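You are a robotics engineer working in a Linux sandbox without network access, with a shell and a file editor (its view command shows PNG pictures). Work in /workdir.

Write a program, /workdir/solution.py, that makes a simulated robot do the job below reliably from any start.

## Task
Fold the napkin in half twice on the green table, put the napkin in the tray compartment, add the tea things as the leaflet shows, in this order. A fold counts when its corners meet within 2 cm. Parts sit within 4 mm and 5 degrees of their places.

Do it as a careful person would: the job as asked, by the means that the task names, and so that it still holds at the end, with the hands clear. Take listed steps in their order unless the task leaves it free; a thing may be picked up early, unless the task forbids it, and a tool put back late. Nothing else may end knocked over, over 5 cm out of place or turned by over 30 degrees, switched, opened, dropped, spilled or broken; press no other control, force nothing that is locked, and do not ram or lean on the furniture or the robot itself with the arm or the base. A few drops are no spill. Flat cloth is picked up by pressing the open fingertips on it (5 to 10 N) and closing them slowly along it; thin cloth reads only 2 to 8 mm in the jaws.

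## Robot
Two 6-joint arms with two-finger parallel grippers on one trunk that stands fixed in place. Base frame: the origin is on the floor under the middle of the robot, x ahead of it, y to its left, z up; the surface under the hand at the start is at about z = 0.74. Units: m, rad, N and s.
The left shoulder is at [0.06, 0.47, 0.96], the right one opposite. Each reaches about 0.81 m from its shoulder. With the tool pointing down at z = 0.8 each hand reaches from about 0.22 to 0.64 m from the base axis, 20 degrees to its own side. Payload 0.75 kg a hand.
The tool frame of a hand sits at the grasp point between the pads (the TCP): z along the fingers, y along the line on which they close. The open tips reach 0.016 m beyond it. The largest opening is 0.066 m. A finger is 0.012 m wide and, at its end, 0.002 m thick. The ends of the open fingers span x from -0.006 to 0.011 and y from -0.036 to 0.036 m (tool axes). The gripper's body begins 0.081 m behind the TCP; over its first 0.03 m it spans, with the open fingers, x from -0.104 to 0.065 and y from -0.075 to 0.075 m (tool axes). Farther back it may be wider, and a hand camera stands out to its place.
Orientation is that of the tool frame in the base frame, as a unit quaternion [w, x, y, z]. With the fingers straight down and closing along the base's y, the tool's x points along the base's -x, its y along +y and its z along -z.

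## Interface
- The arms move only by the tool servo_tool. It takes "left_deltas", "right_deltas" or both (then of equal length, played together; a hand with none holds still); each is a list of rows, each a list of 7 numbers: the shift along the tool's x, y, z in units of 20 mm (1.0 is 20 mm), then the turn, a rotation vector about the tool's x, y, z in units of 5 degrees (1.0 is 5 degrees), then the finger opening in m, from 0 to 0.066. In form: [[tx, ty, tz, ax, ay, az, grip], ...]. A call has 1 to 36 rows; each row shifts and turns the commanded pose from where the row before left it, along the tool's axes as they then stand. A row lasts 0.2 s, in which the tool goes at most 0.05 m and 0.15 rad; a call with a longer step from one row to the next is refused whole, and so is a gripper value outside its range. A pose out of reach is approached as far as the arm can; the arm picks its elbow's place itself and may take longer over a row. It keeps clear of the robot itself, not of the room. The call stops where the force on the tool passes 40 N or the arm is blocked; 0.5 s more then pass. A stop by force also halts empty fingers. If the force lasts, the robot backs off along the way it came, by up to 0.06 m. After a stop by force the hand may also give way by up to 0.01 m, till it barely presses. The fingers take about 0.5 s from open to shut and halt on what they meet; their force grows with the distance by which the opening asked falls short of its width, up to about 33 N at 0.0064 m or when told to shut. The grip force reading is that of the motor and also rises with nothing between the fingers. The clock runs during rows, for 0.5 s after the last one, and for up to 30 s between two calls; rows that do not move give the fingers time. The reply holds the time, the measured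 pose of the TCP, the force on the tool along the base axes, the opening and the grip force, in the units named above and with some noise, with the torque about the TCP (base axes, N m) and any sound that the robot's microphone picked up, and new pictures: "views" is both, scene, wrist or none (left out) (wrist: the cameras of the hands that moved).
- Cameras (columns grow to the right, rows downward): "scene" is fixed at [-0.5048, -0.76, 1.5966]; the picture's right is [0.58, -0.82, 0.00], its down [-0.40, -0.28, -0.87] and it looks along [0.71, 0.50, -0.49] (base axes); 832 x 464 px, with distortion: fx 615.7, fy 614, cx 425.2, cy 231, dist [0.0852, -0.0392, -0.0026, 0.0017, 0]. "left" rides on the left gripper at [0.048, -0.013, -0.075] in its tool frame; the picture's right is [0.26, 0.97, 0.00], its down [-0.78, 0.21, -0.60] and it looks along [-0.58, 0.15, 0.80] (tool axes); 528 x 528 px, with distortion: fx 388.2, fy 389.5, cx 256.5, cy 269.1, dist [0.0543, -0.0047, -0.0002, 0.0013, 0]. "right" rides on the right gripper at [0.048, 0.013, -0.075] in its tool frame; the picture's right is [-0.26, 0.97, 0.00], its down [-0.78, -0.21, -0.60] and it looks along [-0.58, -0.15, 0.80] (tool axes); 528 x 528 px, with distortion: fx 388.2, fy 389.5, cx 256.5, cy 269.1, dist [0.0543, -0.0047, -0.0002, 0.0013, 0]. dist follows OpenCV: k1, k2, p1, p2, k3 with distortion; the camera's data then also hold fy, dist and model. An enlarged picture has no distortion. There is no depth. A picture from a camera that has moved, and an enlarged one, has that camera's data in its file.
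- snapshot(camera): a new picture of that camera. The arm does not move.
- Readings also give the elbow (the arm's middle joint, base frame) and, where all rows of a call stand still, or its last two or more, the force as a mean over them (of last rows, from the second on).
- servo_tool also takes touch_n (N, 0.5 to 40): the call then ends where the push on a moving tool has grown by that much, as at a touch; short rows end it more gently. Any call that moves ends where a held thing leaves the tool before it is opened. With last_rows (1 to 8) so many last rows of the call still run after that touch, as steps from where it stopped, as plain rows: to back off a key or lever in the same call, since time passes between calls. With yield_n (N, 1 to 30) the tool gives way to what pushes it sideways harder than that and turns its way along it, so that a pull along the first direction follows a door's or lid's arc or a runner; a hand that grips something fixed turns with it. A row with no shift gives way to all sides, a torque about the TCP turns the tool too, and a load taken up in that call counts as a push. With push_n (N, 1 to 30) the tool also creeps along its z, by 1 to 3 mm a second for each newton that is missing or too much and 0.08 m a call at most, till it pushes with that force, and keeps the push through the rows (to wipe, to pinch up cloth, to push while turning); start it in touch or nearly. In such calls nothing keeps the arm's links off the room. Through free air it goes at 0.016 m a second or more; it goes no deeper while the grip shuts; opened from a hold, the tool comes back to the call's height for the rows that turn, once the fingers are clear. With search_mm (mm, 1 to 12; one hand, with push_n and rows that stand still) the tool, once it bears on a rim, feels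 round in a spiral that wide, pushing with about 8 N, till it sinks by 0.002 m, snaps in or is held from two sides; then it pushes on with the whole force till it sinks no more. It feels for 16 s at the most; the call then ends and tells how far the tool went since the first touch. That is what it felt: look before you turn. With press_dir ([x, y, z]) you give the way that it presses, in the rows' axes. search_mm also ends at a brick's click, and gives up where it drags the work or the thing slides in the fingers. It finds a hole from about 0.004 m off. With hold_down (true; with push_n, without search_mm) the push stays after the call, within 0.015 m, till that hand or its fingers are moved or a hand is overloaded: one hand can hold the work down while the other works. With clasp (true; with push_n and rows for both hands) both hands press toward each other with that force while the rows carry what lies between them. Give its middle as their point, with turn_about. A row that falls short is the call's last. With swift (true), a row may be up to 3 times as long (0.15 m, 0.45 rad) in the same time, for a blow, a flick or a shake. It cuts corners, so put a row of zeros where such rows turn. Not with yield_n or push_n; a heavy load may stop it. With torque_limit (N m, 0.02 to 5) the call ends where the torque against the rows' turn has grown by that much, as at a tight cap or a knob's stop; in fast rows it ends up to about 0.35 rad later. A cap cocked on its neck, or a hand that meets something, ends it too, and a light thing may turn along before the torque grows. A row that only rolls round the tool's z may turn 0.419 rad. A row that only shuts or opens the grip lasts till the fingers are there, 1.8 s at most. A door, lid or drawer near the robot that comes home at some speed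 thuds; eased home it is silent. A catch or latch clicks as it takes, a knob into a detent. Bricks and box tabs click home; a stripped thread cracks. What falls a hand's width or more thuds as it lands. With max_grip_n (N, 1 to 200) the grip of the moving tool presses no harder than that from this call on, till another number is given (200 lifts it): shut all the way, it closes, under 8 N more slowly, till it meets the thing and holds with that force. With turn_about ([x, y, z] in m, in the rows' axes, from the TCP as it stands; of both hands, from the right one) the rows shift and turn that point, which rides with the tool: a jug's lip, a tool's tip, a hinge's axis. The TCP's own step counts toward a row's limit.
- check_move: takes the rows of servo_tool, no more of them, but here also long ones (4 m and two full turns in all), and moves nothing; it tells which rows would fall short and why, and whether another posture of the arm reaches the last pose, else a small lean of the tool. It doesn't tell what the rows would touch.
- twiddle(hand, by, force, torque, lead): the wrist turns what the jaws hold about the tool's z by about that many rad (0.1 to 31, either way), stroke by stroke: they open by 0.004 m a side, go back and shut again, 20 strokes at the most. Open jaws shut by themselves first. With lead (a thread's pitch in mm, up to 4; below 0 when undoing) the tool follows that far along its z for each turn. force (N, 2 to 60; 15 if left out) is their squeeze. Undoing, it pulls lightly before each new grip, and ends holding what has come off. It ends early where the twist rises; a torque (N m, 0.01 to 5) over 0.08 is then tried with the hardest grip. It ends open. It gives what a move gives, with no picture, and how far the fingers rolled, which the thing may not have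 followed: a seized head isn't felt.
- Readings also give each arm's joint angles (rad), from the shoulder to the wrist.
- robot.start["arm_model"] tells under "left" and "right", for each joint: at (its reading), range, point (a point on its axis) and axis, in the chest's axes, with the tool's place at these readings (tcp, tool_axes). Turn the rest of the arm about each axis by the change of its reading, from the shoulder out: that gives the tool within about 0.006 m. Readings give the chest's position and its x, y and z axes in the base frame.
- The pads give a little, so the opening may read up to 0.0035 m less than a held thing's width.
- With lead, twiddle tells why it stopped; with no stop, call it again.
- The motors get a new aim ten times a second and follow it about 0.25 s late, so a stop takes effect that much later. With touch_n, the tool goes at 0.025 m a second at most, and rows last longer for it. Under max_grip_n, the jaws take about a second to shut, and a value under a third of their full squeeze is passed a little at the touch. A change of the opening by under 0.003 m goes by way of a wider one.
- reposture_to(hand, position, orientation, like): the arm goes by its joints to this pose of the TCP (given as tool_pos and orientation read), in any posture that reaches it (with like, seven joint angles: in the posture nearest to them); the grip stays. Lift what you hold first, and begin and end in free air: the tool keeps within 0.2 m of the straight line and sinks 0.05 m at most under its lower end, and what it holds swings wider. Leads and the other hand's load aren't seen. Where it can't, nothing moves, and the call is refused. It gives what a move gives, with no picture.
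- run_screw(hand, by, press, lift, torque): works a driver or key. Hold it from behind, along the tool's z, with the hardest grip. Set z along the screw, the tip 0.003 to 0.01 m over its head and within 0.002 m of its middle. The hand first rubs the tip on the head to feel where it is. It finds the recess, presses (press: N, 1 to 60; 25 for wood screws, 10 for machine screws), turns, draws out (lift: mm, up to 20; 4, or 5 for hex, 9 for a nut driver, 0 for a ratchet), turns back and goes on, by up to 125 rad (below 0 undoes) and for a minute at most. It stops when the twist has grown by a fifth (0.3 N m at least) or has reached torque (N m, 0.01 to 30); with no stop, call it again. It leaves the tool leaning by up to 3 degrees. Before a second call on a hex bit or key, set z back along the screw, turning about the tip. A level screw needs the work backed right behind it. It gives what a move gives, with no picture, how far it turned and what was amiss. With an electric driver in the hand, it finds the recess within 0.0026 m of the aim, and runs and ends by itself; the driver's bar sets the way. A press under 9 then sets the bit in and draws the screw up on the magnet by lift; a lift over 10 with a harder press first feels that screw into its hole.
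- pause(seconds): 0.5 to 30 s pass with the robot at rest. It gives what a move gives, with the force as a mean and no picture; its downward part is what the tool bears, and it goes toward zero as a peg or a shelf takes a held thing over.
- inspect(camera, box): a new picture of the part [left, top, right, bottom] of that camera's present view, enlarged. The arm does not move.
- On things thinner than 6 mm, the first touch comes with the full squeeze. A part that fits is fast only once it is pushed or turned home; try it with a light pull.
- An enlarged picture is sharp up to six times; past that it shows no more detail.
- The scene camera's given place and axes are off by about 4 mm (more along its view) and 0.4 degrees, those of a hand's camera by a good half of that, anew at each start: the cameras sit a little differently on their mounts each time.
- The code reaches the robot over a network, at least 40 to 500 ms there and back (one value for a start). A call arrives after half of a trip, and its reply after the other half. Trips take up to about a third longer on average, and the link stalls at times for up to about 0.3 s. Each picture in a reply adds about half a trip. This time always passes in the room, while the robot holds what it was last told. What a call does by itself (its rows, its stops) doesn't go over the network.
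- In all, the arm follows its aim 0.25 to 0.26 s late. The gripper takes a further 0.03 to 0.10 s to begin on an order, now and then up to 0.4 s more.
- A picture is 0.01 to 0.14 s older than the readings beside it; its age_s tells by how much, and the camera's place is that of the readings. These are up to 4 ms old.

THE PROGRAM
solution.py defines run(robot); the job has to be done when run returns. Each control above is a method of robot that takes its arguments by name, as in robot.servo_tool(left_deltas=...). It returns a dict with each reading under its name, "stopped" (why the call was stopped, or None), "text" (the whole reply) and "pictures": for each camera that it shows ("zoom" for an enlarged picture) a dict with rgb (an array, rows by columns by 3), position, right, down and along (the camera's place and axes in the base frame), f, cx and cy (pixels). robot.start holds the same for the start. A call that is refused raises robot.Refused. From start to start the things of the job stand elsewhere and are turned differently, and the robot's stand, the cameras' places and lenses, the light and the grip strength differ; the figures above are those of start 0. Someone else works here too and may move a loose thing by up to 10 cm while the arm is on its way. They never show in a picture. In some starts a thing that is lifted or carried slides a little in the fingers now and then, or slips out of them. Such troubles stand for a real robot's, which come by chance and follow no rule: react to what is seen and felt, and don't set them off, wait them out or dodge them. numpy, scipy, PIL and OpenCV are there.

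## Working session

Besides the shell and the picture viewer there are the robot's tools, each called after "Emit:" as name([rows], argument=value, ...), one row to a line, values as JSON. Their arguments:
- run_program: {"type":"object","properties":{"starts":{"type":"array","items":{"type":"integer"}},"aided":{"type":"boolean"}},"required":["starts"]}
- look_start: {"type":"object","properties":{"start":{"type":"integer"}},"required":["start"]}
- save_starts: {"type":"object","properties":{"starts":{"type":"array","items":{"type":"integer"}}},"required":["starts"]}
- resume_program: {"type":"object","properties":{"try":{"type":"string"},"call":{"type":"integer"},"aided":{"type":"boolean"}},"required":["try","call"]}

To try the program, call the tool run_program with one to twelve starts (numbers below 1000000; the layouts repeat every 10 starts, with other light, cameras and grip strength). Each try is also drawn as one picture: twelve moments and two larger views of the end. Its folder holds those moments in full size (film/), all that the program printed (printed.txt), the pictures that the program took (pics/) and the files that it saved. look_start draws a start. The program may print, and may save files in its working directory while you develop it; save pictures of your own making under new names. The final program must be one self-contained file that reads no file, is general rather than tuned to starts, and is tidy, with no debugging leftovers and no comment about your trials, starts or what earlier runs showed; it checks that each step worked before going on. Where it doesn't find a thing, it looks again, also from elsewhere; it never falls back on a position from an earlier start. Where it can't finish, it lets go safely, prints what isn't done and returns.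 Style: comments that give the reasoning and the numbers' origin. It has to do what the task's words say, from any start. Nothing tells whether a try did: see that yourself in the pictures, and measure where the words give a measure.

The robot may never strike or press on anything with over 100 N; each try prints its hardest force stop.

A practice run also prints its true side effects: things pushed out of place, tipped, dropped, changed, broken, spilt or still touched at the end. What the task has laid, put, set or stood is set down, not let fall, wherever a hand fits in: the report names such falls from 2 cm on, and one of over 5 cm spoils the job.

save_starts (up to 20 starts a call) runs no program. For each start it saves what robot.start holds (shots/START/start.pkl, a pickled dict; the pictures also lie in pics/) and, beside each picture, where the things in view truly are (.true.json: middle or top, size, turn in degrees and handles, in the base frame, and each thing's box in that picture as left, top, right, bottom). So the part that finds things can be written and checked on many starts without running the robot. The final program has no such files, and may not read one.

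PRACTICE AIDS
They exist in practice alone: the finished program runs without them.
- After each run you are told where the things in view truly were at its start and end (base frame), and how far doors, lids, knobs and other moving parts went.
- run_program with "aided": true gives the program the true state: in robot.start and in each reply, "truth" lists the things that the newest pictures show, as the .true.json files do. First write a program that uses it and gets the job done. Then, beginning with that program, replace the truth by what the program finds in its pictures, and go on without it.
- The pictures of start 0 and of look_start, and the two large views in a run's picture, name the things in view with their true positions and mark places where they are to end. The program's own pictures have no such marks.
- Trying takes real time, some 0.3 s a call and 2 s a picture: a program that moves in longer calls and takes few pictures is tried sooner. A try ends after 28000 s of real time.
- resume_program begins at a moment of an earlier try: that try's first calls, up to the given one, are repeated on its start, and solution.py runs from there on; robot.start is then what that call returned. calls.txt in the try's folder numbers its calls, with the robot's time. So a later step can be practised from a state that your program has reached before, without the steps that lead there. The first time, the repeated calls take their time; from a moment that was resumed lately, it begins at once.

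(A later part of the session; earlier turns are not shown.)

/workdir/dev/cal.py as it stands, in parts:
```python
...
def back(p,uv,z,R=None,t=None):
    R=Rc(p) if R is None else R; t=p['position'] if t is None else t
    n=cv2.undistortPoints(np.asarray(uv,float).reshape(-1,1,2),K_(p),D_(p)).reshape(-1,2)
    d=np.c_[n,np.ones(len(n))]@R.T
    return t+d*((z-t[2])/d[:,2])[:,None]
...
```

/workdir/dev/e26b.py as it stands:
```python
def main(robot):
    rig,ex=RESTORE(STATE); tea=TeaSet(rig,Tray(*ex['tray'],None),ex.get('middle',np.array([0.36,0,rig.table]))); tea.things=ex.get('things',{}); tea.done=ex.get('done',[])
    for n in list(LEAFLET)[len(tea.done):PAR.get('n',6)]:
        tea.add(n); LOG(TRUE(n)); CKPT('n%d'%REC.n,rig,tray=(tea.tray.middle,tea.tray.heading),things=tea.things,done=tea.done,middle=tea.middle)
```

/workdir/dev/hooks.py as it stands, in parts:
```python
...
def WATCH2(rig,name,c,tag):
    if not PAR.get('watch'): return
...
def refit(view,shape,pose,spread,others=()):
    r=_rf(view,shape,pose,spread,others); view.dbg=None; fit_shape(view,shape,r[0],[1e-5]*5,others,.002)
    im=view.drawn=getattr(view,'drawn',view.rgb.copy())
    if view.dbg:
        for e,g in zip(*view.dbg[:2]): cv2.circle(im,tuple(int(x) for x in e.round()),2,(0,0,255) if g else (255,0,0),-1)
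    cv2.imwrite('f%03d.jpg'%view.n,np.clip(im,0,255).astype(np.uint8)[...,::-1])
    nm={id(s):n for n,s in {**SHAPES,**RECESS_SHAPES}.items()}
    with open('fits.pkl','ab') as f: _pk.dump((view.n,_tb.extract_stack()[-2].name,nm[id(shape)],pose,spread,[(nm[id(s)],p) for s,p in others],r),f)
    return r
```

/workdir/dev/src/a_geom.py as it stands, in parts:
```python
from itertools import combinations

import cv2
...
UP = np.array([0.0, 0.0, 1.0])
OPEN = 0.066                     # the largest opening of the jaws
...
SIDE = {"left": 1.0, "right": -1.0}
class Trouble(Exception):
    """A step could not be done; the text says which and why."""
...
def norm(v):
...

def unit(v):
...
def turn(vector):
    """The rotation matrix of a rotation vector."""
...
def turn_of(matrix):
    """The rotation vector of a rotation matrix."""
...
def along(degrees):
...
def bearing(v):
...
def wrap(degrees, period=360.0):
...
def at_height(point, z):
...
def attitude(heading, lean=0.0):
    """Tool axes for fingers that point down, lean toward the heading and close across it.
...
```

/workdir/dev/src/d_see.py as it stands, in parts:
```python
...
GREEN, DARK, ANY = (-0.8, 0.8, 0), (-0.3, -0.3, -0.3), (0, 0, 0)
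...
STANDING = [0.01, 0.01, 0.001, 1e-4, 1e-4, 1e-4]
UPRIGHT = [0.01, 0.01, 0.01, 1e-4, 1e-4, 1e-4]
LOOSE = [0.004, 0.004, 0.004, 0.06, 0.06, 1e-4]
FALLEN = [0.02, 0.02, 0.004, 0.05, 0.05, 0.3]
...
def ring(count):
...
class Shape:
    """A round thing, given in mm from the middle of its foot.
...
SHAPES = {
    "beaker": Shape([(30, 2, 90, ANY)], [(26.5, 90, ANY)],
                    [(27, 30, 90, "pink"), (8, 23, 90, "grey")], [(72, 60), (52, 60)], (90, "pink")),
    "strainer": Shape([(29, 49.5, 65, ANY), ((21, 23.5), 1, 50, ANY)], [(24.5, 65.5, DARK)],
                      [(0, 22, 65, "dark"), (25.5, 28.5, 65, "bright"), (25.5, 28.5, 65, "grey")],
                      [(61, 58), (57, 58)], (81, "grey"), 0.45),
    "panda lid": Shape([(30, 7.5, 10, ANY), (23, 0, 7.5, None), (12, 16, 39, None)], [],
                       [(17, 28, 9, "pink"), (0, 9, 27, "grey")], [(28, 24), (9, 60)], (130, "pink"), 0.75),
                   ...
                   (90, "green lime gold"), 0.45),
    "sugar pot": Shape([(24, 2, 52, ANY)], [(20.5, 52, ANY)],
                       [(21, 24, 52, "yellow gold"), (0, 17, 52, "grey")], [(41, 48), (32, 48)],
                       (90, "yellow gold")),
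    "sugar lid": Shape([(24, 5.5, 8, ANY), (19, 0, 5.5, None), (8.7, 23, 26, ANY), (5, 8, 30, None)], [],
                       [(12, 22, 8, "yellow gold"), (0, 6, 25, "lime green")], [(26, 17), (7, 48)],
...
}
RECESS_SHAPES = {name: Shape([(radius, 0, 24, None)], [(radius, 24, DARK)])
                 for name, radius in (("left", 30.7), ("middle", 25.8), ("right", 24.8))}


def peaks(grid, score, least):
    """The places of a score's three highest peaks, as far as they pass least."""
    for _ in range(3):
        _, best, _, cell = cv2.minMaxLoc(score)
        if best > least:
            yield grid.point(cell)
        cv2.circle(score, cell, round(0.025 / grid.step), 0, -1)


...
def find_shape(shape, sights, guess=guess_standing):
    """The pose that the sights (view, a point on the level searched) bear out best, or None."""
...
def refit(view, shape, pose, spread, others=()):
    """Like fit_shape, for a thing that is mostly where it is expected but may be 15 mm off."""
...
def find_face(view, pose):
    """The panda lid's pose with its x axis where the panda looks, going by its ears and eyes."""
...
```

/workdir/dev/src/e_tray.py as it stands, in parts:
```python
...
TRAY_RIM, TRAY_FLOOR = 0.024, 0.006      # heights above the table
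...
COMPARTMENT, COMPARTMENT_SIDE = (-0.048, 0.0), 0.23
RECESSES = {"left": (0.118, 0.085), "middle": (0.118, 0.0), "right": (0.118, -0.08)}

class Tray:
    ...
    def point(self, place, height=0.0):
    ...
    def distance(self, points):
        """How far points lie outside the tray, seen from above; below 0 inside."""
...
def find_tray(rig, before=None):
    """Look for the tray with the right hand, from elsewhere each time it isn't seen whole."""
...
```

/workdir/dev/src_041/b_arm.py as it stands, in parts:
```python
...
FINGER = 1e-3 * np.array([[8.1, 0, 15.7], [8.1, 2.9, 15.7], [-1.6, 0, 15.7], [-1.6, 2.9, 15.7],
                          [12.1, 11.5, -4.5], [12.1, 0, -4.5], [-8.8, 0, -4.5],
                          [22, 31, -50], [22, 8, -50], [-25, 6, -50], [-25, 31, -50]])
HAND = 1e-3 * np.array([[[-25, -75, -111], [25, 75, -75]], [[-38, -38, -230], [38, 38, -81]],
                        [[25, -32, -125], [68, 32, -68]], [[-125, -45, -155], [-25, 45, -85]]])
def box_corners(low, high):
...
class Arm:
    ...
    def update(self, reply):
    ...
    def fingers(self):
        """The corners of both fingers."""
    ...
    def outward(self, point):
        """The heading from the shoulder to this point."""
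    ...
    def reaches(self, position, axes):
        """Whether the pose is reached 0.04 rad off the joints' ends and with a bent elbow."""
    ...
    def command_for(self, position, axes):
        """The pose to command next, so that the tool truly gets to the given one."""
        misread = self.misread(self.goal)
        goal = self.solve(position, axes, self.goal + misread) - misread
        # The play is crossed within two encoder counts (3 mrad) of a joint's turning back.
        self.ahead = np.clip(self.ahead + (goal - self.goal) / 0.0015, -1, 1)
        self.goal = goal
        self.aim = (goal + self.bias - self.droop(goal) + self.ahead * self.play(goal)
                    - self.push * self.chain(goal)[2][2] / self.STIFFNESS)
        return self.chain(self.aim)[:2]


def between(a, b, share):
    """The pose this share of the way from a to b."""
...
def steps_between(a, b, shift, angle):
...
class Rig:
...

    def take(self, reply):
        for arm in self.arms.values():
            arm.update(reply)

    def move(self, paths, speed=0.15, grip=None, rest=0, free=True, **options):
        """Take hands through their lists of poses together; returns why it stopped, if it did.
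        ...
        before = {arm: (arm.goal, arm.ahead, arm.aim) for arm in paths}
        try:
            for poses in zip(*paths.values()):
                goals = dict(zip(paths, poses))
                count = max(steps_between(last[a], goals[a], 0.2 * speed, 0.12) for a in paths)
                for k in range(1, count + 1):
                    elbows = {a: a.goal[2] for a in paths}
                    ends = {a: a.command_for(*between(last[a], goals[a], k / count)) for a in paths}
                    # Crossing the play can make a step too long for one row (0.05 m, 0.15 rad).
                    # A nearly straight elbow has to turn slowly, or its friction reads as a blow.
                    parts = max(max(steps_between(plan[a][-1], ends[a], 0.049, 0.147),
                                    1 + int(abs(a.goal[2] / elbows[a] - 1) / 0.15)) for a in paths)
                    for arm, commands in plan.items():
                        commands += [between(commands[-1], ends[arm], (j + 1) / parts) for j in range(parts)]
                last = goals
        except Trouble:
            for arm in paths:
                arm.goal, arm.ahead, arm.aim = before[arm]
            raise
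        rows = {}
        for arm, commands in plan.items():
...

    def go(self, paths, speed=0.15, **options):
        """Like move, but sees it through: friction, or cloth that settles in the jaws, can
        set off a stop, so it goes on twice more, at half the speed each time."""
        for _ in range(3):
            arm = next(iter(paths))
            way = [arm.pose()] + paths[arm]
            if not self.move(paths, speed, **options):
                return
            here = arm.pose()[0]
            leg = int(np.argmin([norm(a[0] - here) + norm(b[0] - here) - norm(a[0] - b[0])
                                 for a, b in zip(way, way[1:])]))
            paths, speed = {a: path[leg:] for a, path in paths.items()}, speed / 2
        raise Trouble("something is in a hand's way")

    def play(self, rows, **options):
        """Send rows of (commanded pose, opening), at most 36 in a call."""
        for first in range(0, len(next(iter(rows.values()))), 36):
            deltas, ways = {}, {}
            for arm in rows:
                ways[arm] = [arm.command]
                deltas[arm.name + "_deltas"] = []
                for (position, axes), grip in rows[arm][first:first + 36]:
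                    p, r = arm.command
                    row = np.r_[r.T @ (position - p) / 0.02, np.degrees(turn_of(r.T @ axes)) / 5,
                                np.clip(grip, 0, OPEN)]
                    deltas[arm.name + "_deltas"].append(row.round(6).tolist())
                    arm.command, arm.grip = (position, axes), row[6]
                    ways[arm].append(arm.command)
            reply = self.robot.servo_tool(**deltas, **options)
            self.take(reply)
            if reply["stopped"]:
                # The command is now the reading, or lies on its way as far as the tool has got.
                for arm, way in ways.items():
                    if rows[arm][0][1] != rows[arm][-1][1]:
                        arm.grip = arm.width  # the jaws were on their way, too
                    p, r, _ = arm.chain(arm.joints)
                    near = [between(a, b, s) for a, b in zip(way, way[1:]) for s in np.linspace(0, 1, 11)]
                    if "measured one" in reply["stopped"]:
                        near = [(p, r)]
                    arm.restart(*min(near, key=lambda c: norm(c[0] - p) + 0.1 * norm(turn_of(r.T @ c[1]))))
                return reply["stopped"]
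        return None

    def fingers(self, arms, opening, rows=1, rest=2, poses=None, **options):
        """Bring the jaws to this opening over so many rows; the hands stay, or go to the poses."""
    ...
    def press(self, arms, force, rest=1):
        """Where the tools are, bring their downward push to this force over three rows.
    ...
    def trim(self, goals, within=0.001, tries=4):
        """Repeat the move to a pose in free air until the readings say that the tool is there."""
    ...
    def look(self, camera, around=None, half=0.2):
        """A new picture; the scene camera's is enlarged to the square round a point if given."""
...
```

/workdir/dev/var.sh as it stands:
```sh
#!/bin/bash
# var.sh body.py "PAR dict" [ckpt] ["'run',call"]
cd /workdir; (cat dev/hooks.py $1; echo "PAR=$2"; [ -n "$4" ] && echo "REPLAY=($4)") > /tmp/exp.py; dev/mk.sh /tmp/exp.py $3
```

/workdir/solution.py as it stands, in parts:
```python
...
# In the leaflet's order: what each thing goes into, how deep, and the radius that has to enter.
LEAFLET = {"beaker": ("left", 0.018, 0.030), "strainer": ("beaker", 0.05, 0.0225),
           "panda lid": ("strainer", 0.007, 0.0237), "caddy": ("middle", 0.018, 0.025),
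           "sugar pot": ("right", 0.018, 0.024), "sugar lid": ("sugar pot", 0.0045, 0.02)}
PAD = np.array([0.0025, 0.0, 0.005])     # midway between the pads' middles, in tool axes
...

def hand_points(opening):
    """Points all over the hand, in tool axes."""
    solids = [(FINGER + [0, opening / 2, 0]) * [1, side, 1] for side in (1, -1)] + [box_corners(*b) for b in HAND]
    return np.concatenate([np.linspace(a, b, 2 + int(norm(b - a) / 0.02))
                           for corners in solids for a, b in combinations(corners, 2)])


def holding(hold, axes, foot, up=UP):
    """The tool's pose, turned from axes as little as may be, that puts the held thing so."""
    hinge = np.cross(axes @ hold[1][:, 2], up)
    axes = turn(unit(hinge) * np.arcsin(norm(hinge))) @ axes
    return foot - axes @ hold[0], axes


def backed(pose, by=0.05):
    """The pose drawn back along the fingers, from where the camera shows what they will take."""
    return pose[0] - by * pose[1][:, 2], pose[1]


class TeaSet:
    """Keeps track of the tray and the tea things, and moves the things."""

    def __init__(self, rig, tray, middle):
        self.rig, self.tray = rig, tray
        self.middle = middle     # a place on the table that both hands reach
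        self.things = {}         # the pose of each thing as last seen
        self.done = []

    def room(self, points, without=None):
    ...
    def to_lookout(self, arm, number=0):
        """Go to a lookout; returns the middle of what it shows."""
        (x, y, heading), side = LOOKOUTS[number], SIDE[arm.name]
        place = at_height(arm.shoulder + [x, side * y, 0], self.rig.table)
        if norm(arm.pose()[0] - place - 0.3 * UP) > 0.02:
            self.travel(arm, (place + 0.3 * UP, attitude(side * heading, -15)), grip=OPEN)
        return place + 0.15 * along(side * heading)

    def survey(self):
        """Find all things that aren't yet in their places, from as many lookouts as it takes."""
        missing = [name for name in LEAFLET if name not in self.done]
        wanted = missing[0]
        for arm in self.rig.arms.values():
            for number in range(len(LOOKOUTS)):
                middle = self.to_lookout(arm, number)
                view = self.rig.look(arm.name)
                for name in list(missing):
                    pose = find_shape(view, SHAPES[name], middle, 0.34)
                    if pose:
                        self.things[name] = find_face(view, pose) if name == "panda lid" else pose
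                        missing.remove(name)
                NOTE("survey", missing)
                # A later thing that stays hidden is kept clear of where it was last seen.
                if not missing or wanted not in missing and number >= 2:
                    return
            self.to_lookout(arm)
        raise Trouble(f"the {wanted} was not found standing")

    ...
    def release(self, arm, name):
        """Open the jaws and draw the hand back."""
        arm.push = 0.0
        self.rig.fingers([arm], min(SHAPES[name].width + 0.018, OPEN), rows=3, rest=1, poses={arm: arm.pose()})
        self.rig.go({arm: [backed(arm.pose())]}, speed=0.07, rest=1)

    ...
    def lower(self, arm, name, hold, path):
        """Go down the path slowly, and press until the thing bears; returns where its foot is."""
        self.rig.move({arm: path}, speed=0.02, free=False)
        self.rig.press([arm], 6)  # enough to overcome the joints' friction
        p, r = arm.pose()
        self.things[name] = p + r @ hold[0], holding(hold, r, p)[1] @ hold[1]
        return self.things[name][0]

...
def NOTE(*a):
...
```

View /tmp/a.png

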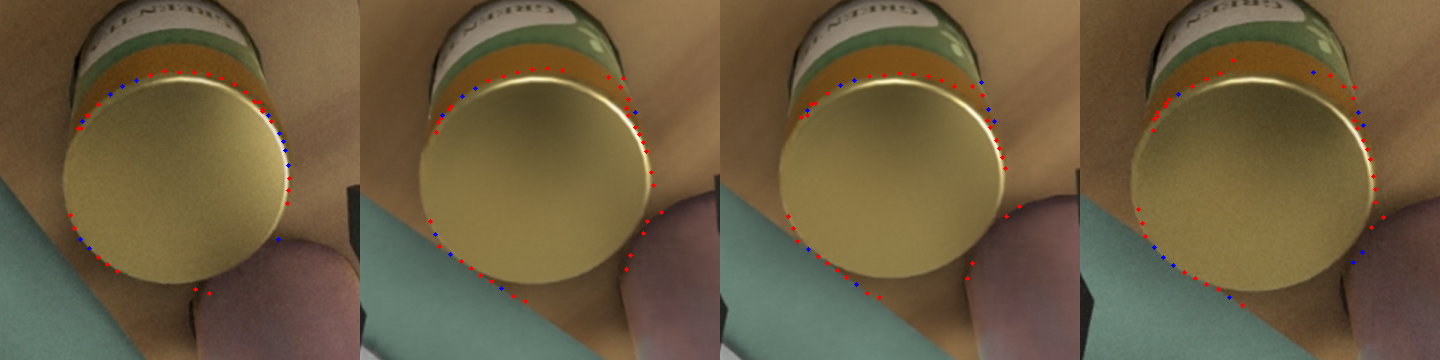

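```bash
cd /workdir/dev; grep -h -A1 "sits" /workdir/runs/050*/log.txt | grep -B1 "T panda" | grep -v '^--' | cut -c1-90
cp -r src src_050b; cat > src/g_tea.py <<'E'


# ---------------------------------------------------------------- the tea things
#
# Only the right hand reaches the tray. What it can't reach, the left hand first sets down
# between the arms. A thing is put down with the lean of the hand with which it was taken.

# In the leaflet's order: what each thing goes into, how deep, and the radius that has to enter.
LEAFLET = {"beaker": ("left", 0.018, 0.030), "strainer": ("beaker", 0.05, 0.0225),
           "panda lid": ("strainer", 0.007, 0.0237), "caddy": ("middle", 0.018, 0.025),
           "sugar pot": ("right", 0.018, 0.024), "sugar lid": ("sugar pot", 0.0055, 0.02)}
PAD = np.array([0.0025, 0.0, 0.005])     # midway between the pads' middles, in tool axes
CLEAR = 0.014                            # room kept in travel: the arm strays by up to 8 mm
# Where the left hand looks over its side from (mirrored for the right): x and y from its
# shoulder, and heading. Each was chosen to show the most that the fingers hide in those before.
LOOKOUTS = [(0.3, -0.2, 0), (0.3, -0.1, -75), (0.35, -0.05, -15), (0.3, -0.35, -15), (0.45, -0.2, -105)]

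# The arm, its tool's axes for taking a thing, and the (cost, axes) with which it can put it down.
Plan = namedtuple("Plan", "arm take puts")


def hand_points(opening):
    """Points all over the hand, in tool axes."""
    solids = [(FINGER + [0, opening / 2, 0]) * [1, side, 1] for side in (1, -1)] + [box_corners(*b) for b in HAND]
    lines = [np.linspace(a, b, 2 + int(norm(b - a) / 0.02)) for corners in solids for a, b in combinations(corners, 2)]
    return np.unique(np.concatenate(lines), axis=0)


def opening_for(width):
    return min(width + 0.018, OPEN)


def holding(hold, axes, foot, up=UP):
    """The tool's pose, turned from axes as little as may be, that puts the held thing so."""
    hinge = np.cross(axes @ hold[1][:, 2], up)
    axes = turn(unit(hinge) * np.arcsin(norm(hinge))) @ axes
    return foot - axes @ hold[0], axes


def backed(pose, by=0.05):
    """The pose drawn back along the fingers, from where the camera shows what they will take."""
    return pose[0] - by * pose[1][:, 2], pose[1]


def wrist_turn(arm, pose):
    """By how many degrees the hand is turned from facing outward."""
    return wrap(bearing(pose[1][:, 1]) - 90 - arm.outward(pose[0]))


class TeaSet:
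    """Keeps track of the tray and the tea things, and moves the things."""

    def __init__(self, rig, tray, middle):
        self.rig, self.tray = rig, tray
        self.middle = middle     # a place on the table that both hands reach
        self.things = {}         # the pose of each thing as last seen
        self.done = []
        self.name = None         # the thing whose turn it is
        self.arm = None          # the arm whose fingers are round it
        self.hold = None         # its pose in that tool's frame while it is held

    # ---- where things are, and where they belong

    def seat(self, name):
        """Where a thing's foot belongs."""
        holder, depth, _ = LEAFLET[name]
        if holder in RECESSES:
            return self.tray.point(RECESSES[holder], TRAY_RIM - depth)
        return self.things[holder][0] + (SHAPES[holder].height - depth) * UP

    def twist(self, axes):
        """By how many degrees the thing has to turn from these axes: the panda faces the compartment."""
        return wrap(self.tray.heading + 180 - bearing(axes[:, 0])) if self.name == "panda lid" else 0.0

    def sits(self):
        """Whether the thing is in its place, within the task's limits less the error of seeing."""
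        foot, own = self.things[self.name]
        off = foot - self.seat(self.name)
        NOTE("sits", off, np.degrees(own[:2, 2]).round(1), self.twist(own))
        return norm(off[:2]) < 0.0035 and off[2] < 0.005 and max(np.degrees(norm(own[:, 2] - UP)),
                                                                 abs(self.twist(own))) < 3.5

    def fallen(self):
        return int(self.things[self.name][1][2, 2] < 0.7)

    def gaps(self, points):
        """For the tray, the napkin and each other thing: how far the points are beside and above it."""
        yield self.tray.distance(points), points[..., 2] - self.rig.table - TRAY_RIM
        solids = [self.tray.point(COMPARTMENT, 0.035) + 0.1 * ring(4)]
        for name in self.things.keys() - {self.name}:
            solids += list(SHAPES[name].points(self.things[name]))
        for solid in solids:
            beside, radii = (np.hypot(*(p - solid.mean(0)).T[:2]).T for p in (points, solid))
            yield beside - radii.max(), points[..., 2] - solid[:, 2].max()

    def room(self, points):
        return min(np.maximum(*gap).min() for gap in self.gaps(points))

    def free_place(self, around):
        """A place on the table near this one, with room for a thing and the fingers."""
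        places = [around + [x, y, 0] for x in (0, 0.03, 0.06) for y in np.arange(-0.06, 0.07, 0.02)]
        return max(places, key=lambda p: min(self.room(p[None]), 0.075) - 0.3 * norm(p - around))

    # ---- looking

    def others(self, name):
        """The (shape, pose) of all that may hide a thing or a recess."""
        poses = {other: (self.tray.point(place), np.eye(3)) for other, place in RECESSES.items()}
        return [(SHAPES[other], pose) for other, pose in {**poses, **self.things}.items() if other != name]

    def to_lookout(self, arm, number=0):
        """Go to a lookout; returns the middle of what it shows."""
        (x, y, heading), side = LOOKOUTS[number], SIDE[arm.name]
        place = at_height(arm.shoulder + [x, side * y, 0], self.rig.table)
        if norm(arm.pose()[0] - place - 0.3 * UP) > 0.02:
            self.travel(arm, (place + 0.3 * UP, attitude(side * heading, -15)))
        return place + 0.15 * along(side * heading)

    def survey(self):
        """Find all things that aren't yet in their places, from as many lookouts as it takes."""
        missing, sights = [name for name in LEAFLET if name not in self.done], []
        for arm in self.rig.arms.values():
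            self.to_lookout(self.rig.other(arm))
            for number in range(len(LOOKOUTS)):
                middle = self.to_lookout(arm, number)
                sights.append((self.rig.look(arm.name), middle))
                for name in list(missing):
                    pose = find_shape(SHAPES[name], sights[-1:])
                    if pose and self.tray.distance(pose[0]) > 0:
                        self.things[name] = find_face(sights[-1][0], pose) if name == "panda lid" else pose
                        missing.remove(name)
                NOTE("survey", missing)
                # A later thing that stays hidden is kept clear of where it was last seen.
                if not missing or self.name not in missing and len(sights) >= 3:
                    return
        # Having slipped from a hand, it may stand on the tray or lie anywhere.
        raised = [(view, at_height(middle, z)) for view, middle in sights if view.camera == "right"
                  for z in (self.seat(self.name)[2], self.rig.table + TRAY_RIM, self.rig.table + TRAY_FLOOR + 0.003)]
        pose = find_shape(SHAPES[self.name], raised) or find_shape(SHAPES[self.name], sights + raised, guess_fallen)
        NOTE("second pass", pose and (pose[0], pose[1][:, 2]))
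        if not pose:
            raise Trouble(f"the {self.name} was not found")
        self.things[self.name] = pose

    def measure(self, view, name, pose, spread):
        """Where exactly a close view shows a thing or recess that should have this pose."""
        found, shown, fit = refit(view, SHAPES[name], pose, spread, self.others(name))
        NOTE("measure", name, found[0] - pose[0], np.degrees(found[1][:2, 2]).round(1), shown, fit)
        if shown < 0.2 or fit < max(0.45, 0.18 / shown):
            raise Trouble(f"the {name} was not where it had been seen")
        return find_face(view, found) if name == "panda lid" else found

    def check_hold(self, view):
        """Look how the thing sits in the jaws now; it may have slid."""
        p, r = self.arm.pose()
        expected = p + r @ self.hold[0], r @ self.hold[1]
        pose, shown, fit = refit(view, SHAPES[self.name], expected, LOOSE)
        NOTE("hold", (pose[0] - expected[0]) @ r, np.degrees(turn_of(pose[1] @ expected[1].T) @ r).round(1), shown, fit)
        foot, own = self.things[self.name] = pose if fit > 0.4 else expected
        self.hold = (foot - p) @ r, r.T @ own

    def check_tray(self):
        """Look whether the tray has been moved, along with what is in it."""
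        for arm in self.rig.arms.values():
            self.to_lookout(arm)
        tray = find_tray(self.rig, self.tray)
        if max(norm(tray.point(place) - self.tray.point(place)) for place in RECESSES.values()) > 0.01:
            self.tray = tray
            for name in self.done:
                self.things[name] = self.seat(name), self.things[name][1]
        return tray.view

    # ---- planning

    def hindrance(self, arm, grip, axes, width):
        """How awkward it is to have the pads there: the mm of room lacking round the hand,
        plus 0.1 for each degree of lean and 0.04 for each degree that the wrist is turned."""
        position = grip - axes @ PAD
        # Lifting takes some reach, and a stretched elbow reads its friction as a large force.
        if not all(arm.reaches(position + spare, axes) for spare in (0.02 * along(arm.outward(grip)), 0.08 * UP)):
            return np.inf
        hand = position + hand_points(opening_for(width)) @ axes.T
        if hand[:, 2].min() < self.rig.table + 0.002:
            return np.inf
        return (max(0, 12 - 1e3 * self.room(hand)) + 0.1 * np.degrees(norm(axes[:, 2] + UP))
                + 0.04 * abs(wrist_turn(arm, (grip, axes))))

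    def best_put(self, plan, place):
        """The plan's cheapest (cost, axes) for putting; each degree that the thing ends askew costs 0.2."""
        def askew(axes):
            own = axes @ plan.take.T @ self.things[self.name][1]
            # A thing that stays lying is easiest to stand up with its top toward the shoulder.
            return self.twist(own) if own[2, 2] > 0.5 else wrap(bearing(-own[:, 2]) - plan.arm.outward(place))

        return min(((cost + 0.2 * abs(askew(axes)), axes) for cost, axes in plan.puts), key=lambda put: put[0])

    def plan(self, arm, place, righting=0):
        """The best Plan to bring the thing to the place, righted by so many degrees; None if none."""
        shape, (foot, own) = SHAPES[self.name], self.things[self.name]
        height, width = shape.grips[self.fallen()]
        topple = turn(unit(np.cross(UP, own[:, 2])) * np.radians(righting))
        end = place + (height * (topple.T @ own)[2, 2] - shape.points((0, topple.T @ own))[..., 2].min()) * UP
        if self.fallen():        # the jaws have to close across it
            takes, leans = bearing(own[:, 2]) + np.array([-15, 0, 15, 165, 180, 195]), range(-35, 61, 5)
        else:
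            takes, leans = arm.outward(foot) + np.arange(-90, 91, 15), range(5, 56, 5)
        headings = arm.outward(place) + np.arange(-90, 91, 15)
        headings += wrap(takes[0] + self.twist(own) - headings[0], 15)
        best, least = None, np.inf
        for lean in sorted(leans, key=abs):
            if least < 0.2 * abs(lean):
                break
            puts = [(self.hindrance(arm, end, attitude(h, lean), width), attitude(h, lean)) for h in headings]
            for heading in takes:
                plan = Plan(arm, topple @ attitude(heading, lean), puts)
                cost = self.hindrance(arm, foot + height * own[:, 2], plan.take, width) + self.best_put(plan, place)[0]
                if cost < least:
                    best, least = plan, cost
        NOTE("plan", arm.name, self.name, least, best and [(round(bearing(a[:, 1]) - 90), round(np.degrees(np.arccos(-a[2, 2])))) for a in (best.take, self.best_put(best, place)[1])])
        return best

    def way(self, arm, goal):
        """Poses up to the goal that keep clear of everything. A held thing stays low and rather
        goes round others than over them: should it slip, it then comes to no harm."""
        start, points = arm.pose(), hand_points(arm.width if self.hold else OPEN)
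        if self.hold:
            points = np.concatenate([points, *SHAPES[self.name].points(self.hold)])
        # The hand turns by way of facing outward, even if that is longer: the wrist has a stop.
        swing = np.radians(np.diff([arm.outward(pose[0]) + wrist_turn(arm, pose) for pose in (start, goal)])) * UP
        end = goal[0], turn(-swing) @ goal[1]
        count = max(steps_between(start, end, 0.022 if self.hold else 0.036, 0.11), int(norm(swing) / 0.11))
        steps, shares = np.arange(count + 1), np.linspace(0, 1, count + 1)
        line = start[0] + shares[:, None] * (goal[0] - start[0])
        if self.hold:
            line[1:-1, 2] = line[:, 2].min()
        axes = np.array([turn(share * swing) @ between(start, end, share)[1] for share in shares])
        points = points @ axes.transpose(0, 2, 1)
        margins = np.minimum(CLEAR, 0.002 + 0.006 * np.minimum(steps, count - steps))[:, None]  # slow at the ends
        aside, ways = np.cross(UP, unit(at_height(goal[0] - start[0], 0))), []
        for bends in product((0, -0.05, 0.05, -0.1, 0.1), repeat=2):
            way = line + np.interp(shares, [0, 0.25, 0.75, 1], [0, *bends, 0])[:, None] * aside
            swept = way[:, None] + points
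            over = [np.where(beside < margins, above, CLEAR).min(1) for beside, above in self.gaps(swept)]
            needed = way[:, 2] + CLEAR - np.min(over + [swept[..., 2].min(1) - self.rig.table], 0)
            # A height is reached a step before it is needed, climbing 35 mm a step.
            way[:, 2] = (needed - 0.035 * np.maximum(np.abs(steps - steps[:, None]) - 1, 0)).max(1)
            length = np.linalg.norm(np.diff([start[0], *way, goal[0]], axis=0), axis=1).sum()
            ways.append((length + 3 * way[:, 2].mean(), list(zip(way, axes))))
        ways = [way for _, way in sorted(ways, key=lambda way: way[0])]
        way = next((way for way in ways if all(arm.reaches(*pose) for pose in way[2:-2:2])), ways[0])
        return [pose for pose in way if min(norm(pose[0] - start[0]), norm(pose[0] - goal[0])) > 1e-6] + [goal]

    # ---- moving

    def travel(self, arm, goal):
        if self.hold:
            self.carry(self.way(arm, goal), 0.12)
        else:
            self.rig.go({arm: self.way(arm, goal)}, speed=0.22, grip=OPEN, rest=1)

    def carry(self, path, speed):
        width = self.arm.width
        if self.rig.go({self.arm: path}, speed, "left the tool", rest=1) or self.arm.width < width - 0.007:
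            self.hold = None
            raise Trouble(f"the {self.name} slipped from the hand")

    def take(self, plan):
        """Look at the thing from close by, and grip it."""
        rig, (arm, axes, _) = self.rig, plan
        height, width = SHAPES[self.name].grips[self.fallen()]

        def grip():
            foot, own = self.things[self.name]
            return foot + height * own[:, 2] - axes @ PAD, axes

        self.to_lookout(rig.other(arm))
        self.travel(arm, backed(grip()))
        pose = self.things[self.name]
        spread = FALLEN if self.fallen() else STANDING if self.tray.distance(pose[0]) > 0 else LOOSE
        foot, own = self.things[self.name] = self.measure(rig.look(arm.name), self.name, pose, spread)
        rig.fingers([arm], opening_for(width), rows=2, rest=0, poses={arm: backed(grip(), 0.04)})
        self.arm = arm
        rig.go({arm: [grip()]}, speed=0.05, rest=1)
        if norm(arm.pose()[0] - grip()[0]) < 0.009:  # else a finger has landed on something
            rig.trim({arm: grip()}, 0.0016, 1)
            rig.fingers([arm], width - 0.009, rows=3)
        NOTE("gripped", arm.width, arm.squeeze, arm.pose()[0] - grip()[0])
        if abs(arm.width + 0.0015 - width) > 0.003:  # the pads give by about 1.5 mm
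            raise Trouble(f"the {self.name} could not be gripped")
        p, r = arm.pose()
        self.hold = (foot - p) @ r - [0, (grip()[0] - p) @ r[:, 1], 0], r.T @ own  # the jaws centre it

    def release(self):
        """Open the jaws and draw the hand back."""
        arm, self.arm, self.hold = self.arm, None, None
        arm.push = 0.0
        self.rig.fingers([arm], opening_for(arm.width + 0.002), rows=3, rest=1, poses={arm: arm.pose()})
        self.rig.go({arm: [backed(arm.pose())]}, speed=0.07, rest=1)

    def lower(self, path):
        """Go down the path slowly, and press until the thing bears; returns where its foot is."""
        self.rig.move({self.arm: path}, speed=0.02, free=False)
        self.rig.press([self.arm], 6)  # enough to overcome the joints' friction
        p, r = self.arm.pose()
        self.things[self.name] = p + r @ self.hold[0], holding(self.hold, r, p)[1] @ self.hold[1]
        return self.things[self.name][0]

    def set_down(self, place, axes):
        """Stand the held thing on the table."""
        def over(height):
            lowest = SHAPES[self.name].points((axes @ self.hold[0], axes @ self.hold[1]))[..., 2].min()
            return at_height(place - axes @ PAD, place[2] + height - lowest), axes

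        self.travel(self.arm, over(CLEAR))
        self.check_hold(self.rig.look(self.arm.name))
        foot = self.lower([over(0.001)])
        NOTE("set", foot - place)
        foot[2] = place[2]
        self.release()

    def hand_over(self):
        """Set the thing down between the arms. A fallen one is righted by 80 degrees, which is what
        the table leaves the hand, and from where it tips onto its foot; failing that it is turned."""
        fallen = self.fallen()
        for righting, arm in product((80, 0) if fallen else (0,), self.rig.arms.values()):
            place = self.free_place(self.middle + [0, 0.1 * fallen * SIDE[arm.name], 0])
            plan = self.plan(arm, place, righting)
            if plan:
                self.take(plan)
                self.set_down(place, self.best_put(plan, place)[1])
                return self.survey() if fallen else None
        raise Trouble(f"the {self.name} is out of reach")

    def insert(self, axes):
        """Put the held thing into its holder; returns whether it went in.

        The play is under a millimetre, less than the arm's accuracy. So the thing comes tilted
        and 3 mm too far: its near edge dips in, which centres it sideways. It is drawn back till
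        that edge meets the wall, and only then stood upright."""
        rig, arm, name, shape = self.rig, self.arm, self.name, SHAPES[self.name]
        holder, depth, radius = LEAFLET[name]
        axes = turn(UP * np.radians(np.clip(self.twist(axes @ self.hold[1]), -8, 8))) @ axes
        ahead, aside = unit(at_height(-axes[:, 0], 0)), axes[:, 1]

        def station(forward, height, tilt, across=0.0):
            foot = self.seat(name) + forward * ahead + across * aside + max(depth + height, -0.002) * UP
            return holding(self.hold, axes, foot, turn(-aside * np.radians(tilt)) @ UP)

        def merit(pose):
            points = np.concatenate([hand_points(arm.width), *shape.points(self.hold)])
            room = min(self.room(pose[0] + points @ pose[1].T), 0.008)
            return arm.reaches(*pose) + room - 0.01 * norm(pose[0] - arm.pose()[0])

        # The held thing hides the holder, except from beside it, with the holder's mouth
        # 8 mm to the camera's side of the fingers.
        p, r = station(0, 0.02, 9)
        forward = (0.008 - (self.seat(name) + depth * UP - p) @ r[:, 0]) / -(ahead @ r[:, 0])
        self.travel(arm, max((station(forward, 0.02, 9, side * (2 * shape.radius + 0.01)) for side in (-1, 1)), key=merit))
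        view = rig.look(arm.name)
        self.check_hold(view)
        foot = self.seat(name) - (SHAPES[holder].height - depth) * UP
        found = self.measure(view, holder, (foot, np.eye(3)), STANDING)
        if holder in RECESSES:
            self.tray.middle = self.tray.middle + at_height(found[0] - foot, 0)
        else:
            self.things[holder] = found
        # The strainer has play enough, and a lid's brim allows no more than 7 degrees.
        tilt = 0 if depth > 0.03 else 9 if depth > 0.01 else 7
        beyond = 0.003 * bool(tilt)
        over = station(beyond, radius * np.sin(np.radians(tilt)) + 0.007, tilt)
        self.carry([station(beyond, 0.02, tilt), over], 0.08)
        rig.trim({arm: over}, 0.0013, 2)
        NOTE("over", arm.pose()[0] - over[0])
        WATCH2(rig, name, self.seat(name), "over")
        foot = self.lower([station(beyond, -0.004, tilt), station(-beyond, -0.005, tilt),
                           station(-beyond / 2, -0.01, 0), station(0, -depth, 0)])
        NOTE("in", foot - self.seat(name), arm.force)
        if (foot - self.seat(name))[2] < max(0.0035, depth / 2):
            return True
        rig.press([arm], 0)
        return False

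    def put_in(self, plan):
        """Put the thing in its place, and look how it sits."""
        self.take(plan)
        axes = self.best_put(plan, self.seat(self.name))[1]
        if not any(self.insert(axes) for _ in range(3)):
            raise Trouble(f"the {self.name} would not go into its place")
        self.release()
        # What has sunk in deep can't be tilted; a lid can.
        spread = UPRIGHT if LEAFLET[self.name][1] > 0.01 else LOOSE
        self.things[self.name] = self.measure(self.rig.look(plan.arm.name), self.name, self.things[self.name], spread)
        WATCH2(self.rig, self.name, self.seat(self.name), "end")

    def let_go(self):
        """Free the hand; what it holds is stood on the table."""
        if self.hold:
            place, (p, axes) = self.free_place(self.middle), self.arm.pose()
            swing = self.arm.outward(place) + 90 - bearing(axes[:, 1])
            self.set_down(place, holding(self.hold, turn(UP * np.radians(swing)) @ axes, p)[1])
        elif self.arm:
            self.release()

    def add(self, name):
        """Bring one thing to its place, looking at everything anew after whatever goes wrong."""
        self.name = name
        for attempts_left in range(4, -1, -1):
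            try:
                self.survey()
                for _ in range(6):
                    if self.sits():
                        return self.done.append(name)
                    plan = not self.fallen() and self.plan(self.rig.right, self.seat(name))
                    self.put_in(plan) if plan else self.hand_over()
                raise Trouble(f"the {name} would not sit right")
            except Trouble as trouble:
                NOTE("TROUBLE", trouble)
                self.let_go()
                if not attempts_left:
                    raise
                self.check_tray()
E
python3 - <<'E'
import re
def sub(p,*pairs):
    p='src/'+p; s=open(p).read()
    for a,b in pairs:
        assert a in s,(p,a); s=s.replace(a,b)
    open(p,'w').write(s)
sub('a_geom.py',("from itertools import combinations\n","from collections import namedtuple\nfrom functools import lru_cache\nfrom itertools import combinations, product\n"))
sub('g_tea.py',("def hand_points","@lru_cache\ndef hand_points"),('("left", 0.018','("left recess", 0.018'),('("middle", 0.018','("middle recess", 0.018'),('("right", 0.018','("right recess", 0.018'))
sub('e_tray.py',('{"left": (0.118, 0.085), "middle": (0.118, 0.0), "right"','{"left recess": (0.118, 0.085), "middle recess": (0.118, 0.0), "right recess"'))
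s=open('src/d_see.py').read(); a=s.index('}\nRECESS_SHAPES'); b=s.index('\n\ndef peaks')
s=s[:a]+'''    "left recess": Shape([(30.7, 0, 24, None)], [(30.7, 24, DARK)]),
    "middle recess": Shape([(25.8, 0, 24, None)], [(25.8, 24, DARK)]),
    "right recess": Shape([(24.8, 0, 24, None)], [(24.8, 24, DARK)]),
}
'''+s[b:]; open('src/d_see.py','w').write(s)
sub('b_arm.py',
('''        # The play is crossed''','''        if (goal < self.limits[:, 0] - 0.1).any() or (goal > self.limits[:, 1] + 0.1).any():
            raise Trouble(f"the {self.name} arm would run into a joint's end")
        # The play is crossed'''),
('''                    # Crossing the play can make a step too long for one row (0.05 m, 0.15 rad).
''',''),
('''                    parts = max(max(steps_between(plan[a][-1], ends[a], 0.049, 0.147),
                                    1 + int(abs(a.goal[2] / elbows[a] - 1) / 0.15)) for a in paths)
''','''                    parts = max(1 + int(abs(a.goal[2] / elbows[a] - 1) / 0.15) for a in paths)
'''),
('''    def go(self, paths, speed=0.15, **options):
        """Like move, but sees it through: friction, or cloth that settles in the jaws, can
        set off a stop, so it goes on twice more, at half the speed each time."""''','''    def go(self, paths, speed=0.15, final=None, **options):
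        """Like move, but sees it through: friction, or cloth that settles in the jaws, can set off
        a stop, so it goes on twice more at half the speed, unless the stop has the words final."""'''),
('''            if not self.move(paths, speed, **options):
                return
''','''            stopped = self.move(paths, speed, **options)
            if not stopped or final and final in stopped:
                return stopped
'''),
('''        """Send rows of (commanded pose, opening), at most 36 in a call."""
''','''        """Send rows of (commanded pose, opening), at most 36 in a call.

        Crossing the joints' play can make a step too long for one row (0.05 m, 0.15 rad)."""
        rows, last = {arm: [] for arm in steps}, [arm.command for arm in steps]
        for step in zip(*steps.values()):
            parts = max(steps_between(a, b, 0.049, 0.147) for a, (b, _) in zip(last, step))
            for arm, a, (b, grip) in zip(steps, last, step):
                rows[arm] += [(between(a, b, k / parts), grip) for k in range(1, parts)] + [(b, grip)]
            last = [pose for pose, _ in step]
'''),
("def play(self, rows, **options)","def play(self, steps, **options)"),
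('''    def take(self, reply):
        for arm in self.arms.values():
            arm.update(reply)
''','''    def other(self, arm):
        return self.right if arm is self.left else self.left
'''),
('''            self.take(reply)
''','''            for arm in self.arms.values():
                arm.update(reply)
'''))
s=open('hooks.py').read().replace("{**SHAPES,**RECESS_SHAPES}","SHAPES").replace("_tb.extract_stack()[-2].name","'/'.join(x.name for x in _tb.extract_stack()[-3:-1])"); open('hooks.py','w').write(s)
E
cat > undef.py <<'E'
import symtable,builtins,sys
t=symtable.symtable(open(sys.argv[1]).read(),'x','exec'); top={s.get_name() for s in t.get_symbols() if s.is_assigned() or s.is_imported() or s.is_namespace()}; used=set()
def w(t):
    for s in t.get_symbols():
        if s.is_global() and s.is_referenced(): used.add(s.get_name())
        if s.is_global() and s.is_referenced() and s.get_name() not in top and not hasattr(builtins,s.get_name()): print('UNDEF',t.get_name(),s.get_name())
    for c in t.get_children(): w(c)
w(t)
if len(sys.argv)>2: print('unused',top-used)
E
cat mk.sh; cd ..; dev/var.sh dev/e26b.py "dict(watch=1)" runs/041_start27/ckpt_n86.txt; python3 dev/undef.py solution.py; ls runs/050*/ckpt_n2* | grep -v n25
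```

```text
[172 356s] sits [-0.0016 -0.0013  0.0006] [-0.3 -0.2] 0.0661
[172 356s] T panda lid [115, 81, 112] tilt 0 yaw -90.0 tray [0.467, -0.315] -90.0
[176 385s] sits [-0.0022 -0.0007  0.001 ] [ 0.5 -0.1] -0.8868
[176 385s] T panda lid [115, 80, 112] tilt 0 yaw -89.0 tray [0.466, -0.315] -90.0
[175 331s] sits [0.0012 0.0011 0.0004] [0.2 0. ] 6.9987
[175 331s] T panda lid [119, 84, 112] tilt 0 yaw -96.0 tray [0.465, -0.315] -90.0
[192 368s] sits [ 0.0008 -0.0021  0.0011] [-0.2 -0.5] 0.2975
[192 368s] T panda lid [120, 82, 112] tilt 0 yaw -91.0 tray [0.465, -0.316] -90.0
[171 317s] sits [-0.0008 -0.0003 -0.    ] [ 0.2 -0. ] -0.0198
[171 317s] T panda lid [115, 78, 112] tilt 0 yaw -90.0 tray [0.467, -0.315] -90.0
[177 339s] sits [0.0001 0.0011 0.0007] [-0.  -0.5] 0.1124
[177 339s] T panda lid [118, 82, 112] tilt 0 yaw -90.0 tray [0.466, -0.315] -90.0
#!/bin/bash
# usage: mk.sh experiment.py [checkpoint file]
cd /workdir; cat dev/src/*.py > dev/lib.py; cat dev/lib.py dev/dbg.py $1 > solution.py
[ -n "$2" ] && echo "STATE='$(cat $2)'" >> solution.py
python3 -m py_compile solution.py
UNDEF __init__ REPLAY
```

```bash
cd /workdir; grep -h -B5 "T strainer" runs/050*/log.txt | grep -E "over|in |sits|T str" | cut -d']' -f2- | cut -c1-42 | sed 's/\b0\.\([0-9]\)/.\1/g; s/, /,/g; s/  */ /g' | paste - - - -; grep -h "T beaker\|T caddy" runs/050*/log.txt | cut -d' ' -f4-7 | sort | paste -s
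```

```text
 over [.0004 .0002 .0008]	 in [-.0006 -.0017 .0007] [ 6. 3.3 1	 sits [-.003 -.0012 .0006] [-.1 .1	 T strainer [116,82,67] tilt 0 yaw -178.
 over [-.0006 .0003 -.0019]	 in [.0023 .0002 .0022] [ 1.9 1.1 11.8	 sits [ .0002 -.0007 .0006] [.5 .1] 	 T strainer [118,81,67] tilt 0 yaw 175.0
 over [-.0001 .0001 0. ]	 in [-.0001 -.0011 -.0005] [-6.3 -2.8 	 sits [-.0009 -.0011 .0008] [.1 .2] 	 T strainer [118,83,67] tilt 0 yaw -131.
 over [ .0006 -.0009 -.0007]	 in [ .0018 .0004 -.0002] [10.4 4.8 1	 sits [-0. -.0002 -.0001] [.3 .2] 	 T strainer [119,84,67] tilt 0 yaw -159.
 over [-.0002 .0003 -.0001]	 in [.002 .0009 .0036] [12.1 5.7 19. 	 sits [-.0011 -.0012 .0015] [.5 .3] 	 T strainer [117,80,67] tilt 0 yaw -175.
 over [.001 .0014 .0016]	 in [-.0013 -.0016 .0011] [-16. -6.3	 sits [-.002 -.0008 -.0002] [.1 .1] 	 T strainer [117,81,67] tilt 0 yaw -170.
 over [-.0004 .0004 .0016]	 in [ .0031 -0. -.0011] [10.2 4.5 1	 sits [ .002 -.0007 -.0002] [-.2 -0. 	 T strainer [119,82,67] tilt 0 yaw -145.
beaker [117, 82, 39]	beaker [117, 82, 39]	beaker [118, 81, 39]	beaker [118, 83, 39]	beaker [118, 83, 39]	beaker [119, 81, 39]	beaker [119, 83, 39]	beaker [119, 84, 39]
```

```bash
cd /workdir/dev; cat > sub.py <<'E'
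def sub(p,*pairs):
    p='/workdir/dev/'+(p if '/' in p or p[1]!='_' else 'src/'+p); s=open(p).read()
    for a,b in pairs:
        assert a in s,(p,a); s=s.replace(a,b)
    open(p,'w').write(s)
E
python3 - <<'E'
from sub import sub
sub('g_tea.py',('''        foot = self.lower([station(beyond, -0.004, tilt), station(-beyond, -0.005, tilt),
                           station(-beyond / 2, -0.01, 0), station(0, -depth, 0)])
''','''        entry = [station(beyond, -0.004, tilt), station(-beyond, -0.005, tilt), station(-beyond / 2, -0.01, 0)]
        if holder == "strainer":  # it slides 3 mm each way in the beaker, so its lid draws it to the middle
            self.things[holder] = self.seat(holder), found[1]
        foot = self.lower(entry + [station(0, -depth, 0)])
'''))
E
cd ..; dev/var.sh dev/e26b.py "dict(watch=1)" runs/041_start27/ckpt_n86.txt
```

```text
(no output)
```

Emit:
resume_program(try="041_start27", call=86, aided=true)

```text
start 27: the program ran to its end; ended at 198 s after 7 calls; force stops 0; side effects: none; picture: runs/051_start27/film.png
truly, at the start (base frame, m): napkin middle [0.474, 0.04, 0.74], its own corners [[0.306, 0.191, 0.74], [0.323, -0.128, 0.74], [0.642, -0.112, 0.74], [0.625, 0.208, 0.74]], 100% lying open; green table top [0.614, 0.0, 0.74], turned -90.0 degrees; tray compartment top [0.418, -0.315, 0.746], turned -90.0 degrees; pink tea beaker middle [0.653, 0.32, 0.785], turned -66.0 degrees; steel tea strainer middle [0.476, 0.462, 0.773], turned -65.0 degrees; panda lid middle [0.352, 0.458, 0.759], turned -77.0 degrees; green tea caddy middle [0.695, 0.218, 0.771], turned -115.0 degrees; yellow sugar pot middle [0.521, 0.311, 0.766], turned -124.0 degrees; yellow sugar lid middle [0.407, 0.279, 0.755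], turned -113.0 degrees; bamboo tea tray middle [0.466, -0.315, 0.752], turned -90.0 degrees
truly, at the end (base frame, m): napkin middle [0.406, -0.326, 0.75], its own corners [[0.468, -0.244, 0.747], [0.474, -0.248, 0.747], [0.474, -0.247, 0.746], [0.471, -0.253, 0.749]], 19% lying open; green table top [0.614, 0.0, 0.74], turned -90.0 degrees; tray compartment top [0.418, -0.315, 0.746], turned -90.0 degrees; pink tea beaker middle [0.653, 0.32, 0.785], turned -66.0 degrees; steel tea strainer middle [0.476, 0.462, 0.773], turned -65.0 degrees; panda lid middle [0.352, 0.458, 0.759], turned -77.0 degrees; green tea caddy middle [0.695, 0.218, 0.771], turned -115.0 degrees; yellow sugar pot middle [0.521, 0.311, 0.766], turned -124.0 degrees; bamboo tea tray middle [0.466, -0.315, 0.752], turned -90.0 degrees
),
                         ~~~~~~~~~~~~~~~~~~~~~~~~~~~~^~~~~~~~~~~~~~~
ValueError: operands could not be broadcast together with shapes (6,6) (5,5)
```

```bash
cd /workdir; sed -i 's/\[1e-5\]\*5/[1e-5]*6/' dev/hooks.py; dev/var.sh dev/e26b.py "dict(watch=1)" runs/041_start27/ckpt_n86.txt
```

```text
(no output)
```

Emit:
resume_program(try="041_start27", call=86, aided=true)

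```text
start 27: the program ran to its end; ended at 606 s after 201 calls; force stops 0; side effects: none; picture: runs/052_start27/film.png
truly, at the start (base frame, m): napkin middle [0.474, 0.04, 0.74], its own corners [[0.306, 0.191, 0.74], [0.323, -0.128, 0.74], [0.642, -0.112, 0.74], [0.625, 0.208, 0.74]], 100% lying open; green table top [0.614, 0.0, 0.74], turned -90.0 degrees; tray compartment top [0.418, -0.315, 0.746], turned -90.0 degrees; pink tea beaker middle [0.653, 0.32, 0.785], turned -66.0 degrees; steel tea strainer middle [0.476, 0.462, 0.773], turned -65.0 degrees; panda lid middle [0.352, 0.458, 0.759], turned -77.0 degrees; green tea caddy middle [0.695, 0.218, 0.771], turned -115.0 degrees; yellow sugar pot middle [0.521, 0.311, 0.766], turned -124.0 degrees; yellow sugar lid middle [0.407, 0.279, 0.755], turned -113.0 degrees; bamboo tea tray middle [0.466, -0.315, 0.752], turned -90.0 degrees
truly, at the end (base frame, m): napkin middle [0.407, -0.326, 0.75], its own corners [[0.469, -0.244, 0.747], [0.475, -0.248, 0.747], [0.474, -0.247, 0.746], [0.472, -0.253, 0.749]], 19% lying open; tray compartment top [0.419, -0.315, 0.746], turned -90.0 degrees; pink tea beaker middle [0.585, -0.231, 0.791], turned -144.0 degrees; steel tea strainer middle [0.585, -0.233, 0.819], turned -144.0 degrees; panda lid middle [0.585, -0.233, 0.864], turned -92.0 degrees; green tea caddy middle [0.585, -0.317, 0.777], turned -147.0 degrees; yellow sugar pot middle [0.583, -0.397, 0.772], turned -169.0 degrees; yellow sugar lid middle [0.583, -0.396, 0.806], turned 172.0 degrees; bamboo tea tray middle [0.467, -0.315, 0.752], turned -90.0 degrees; tea tray leaflet middle [0.793, -0.405, 0.873], turned -97.0 degrees
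```

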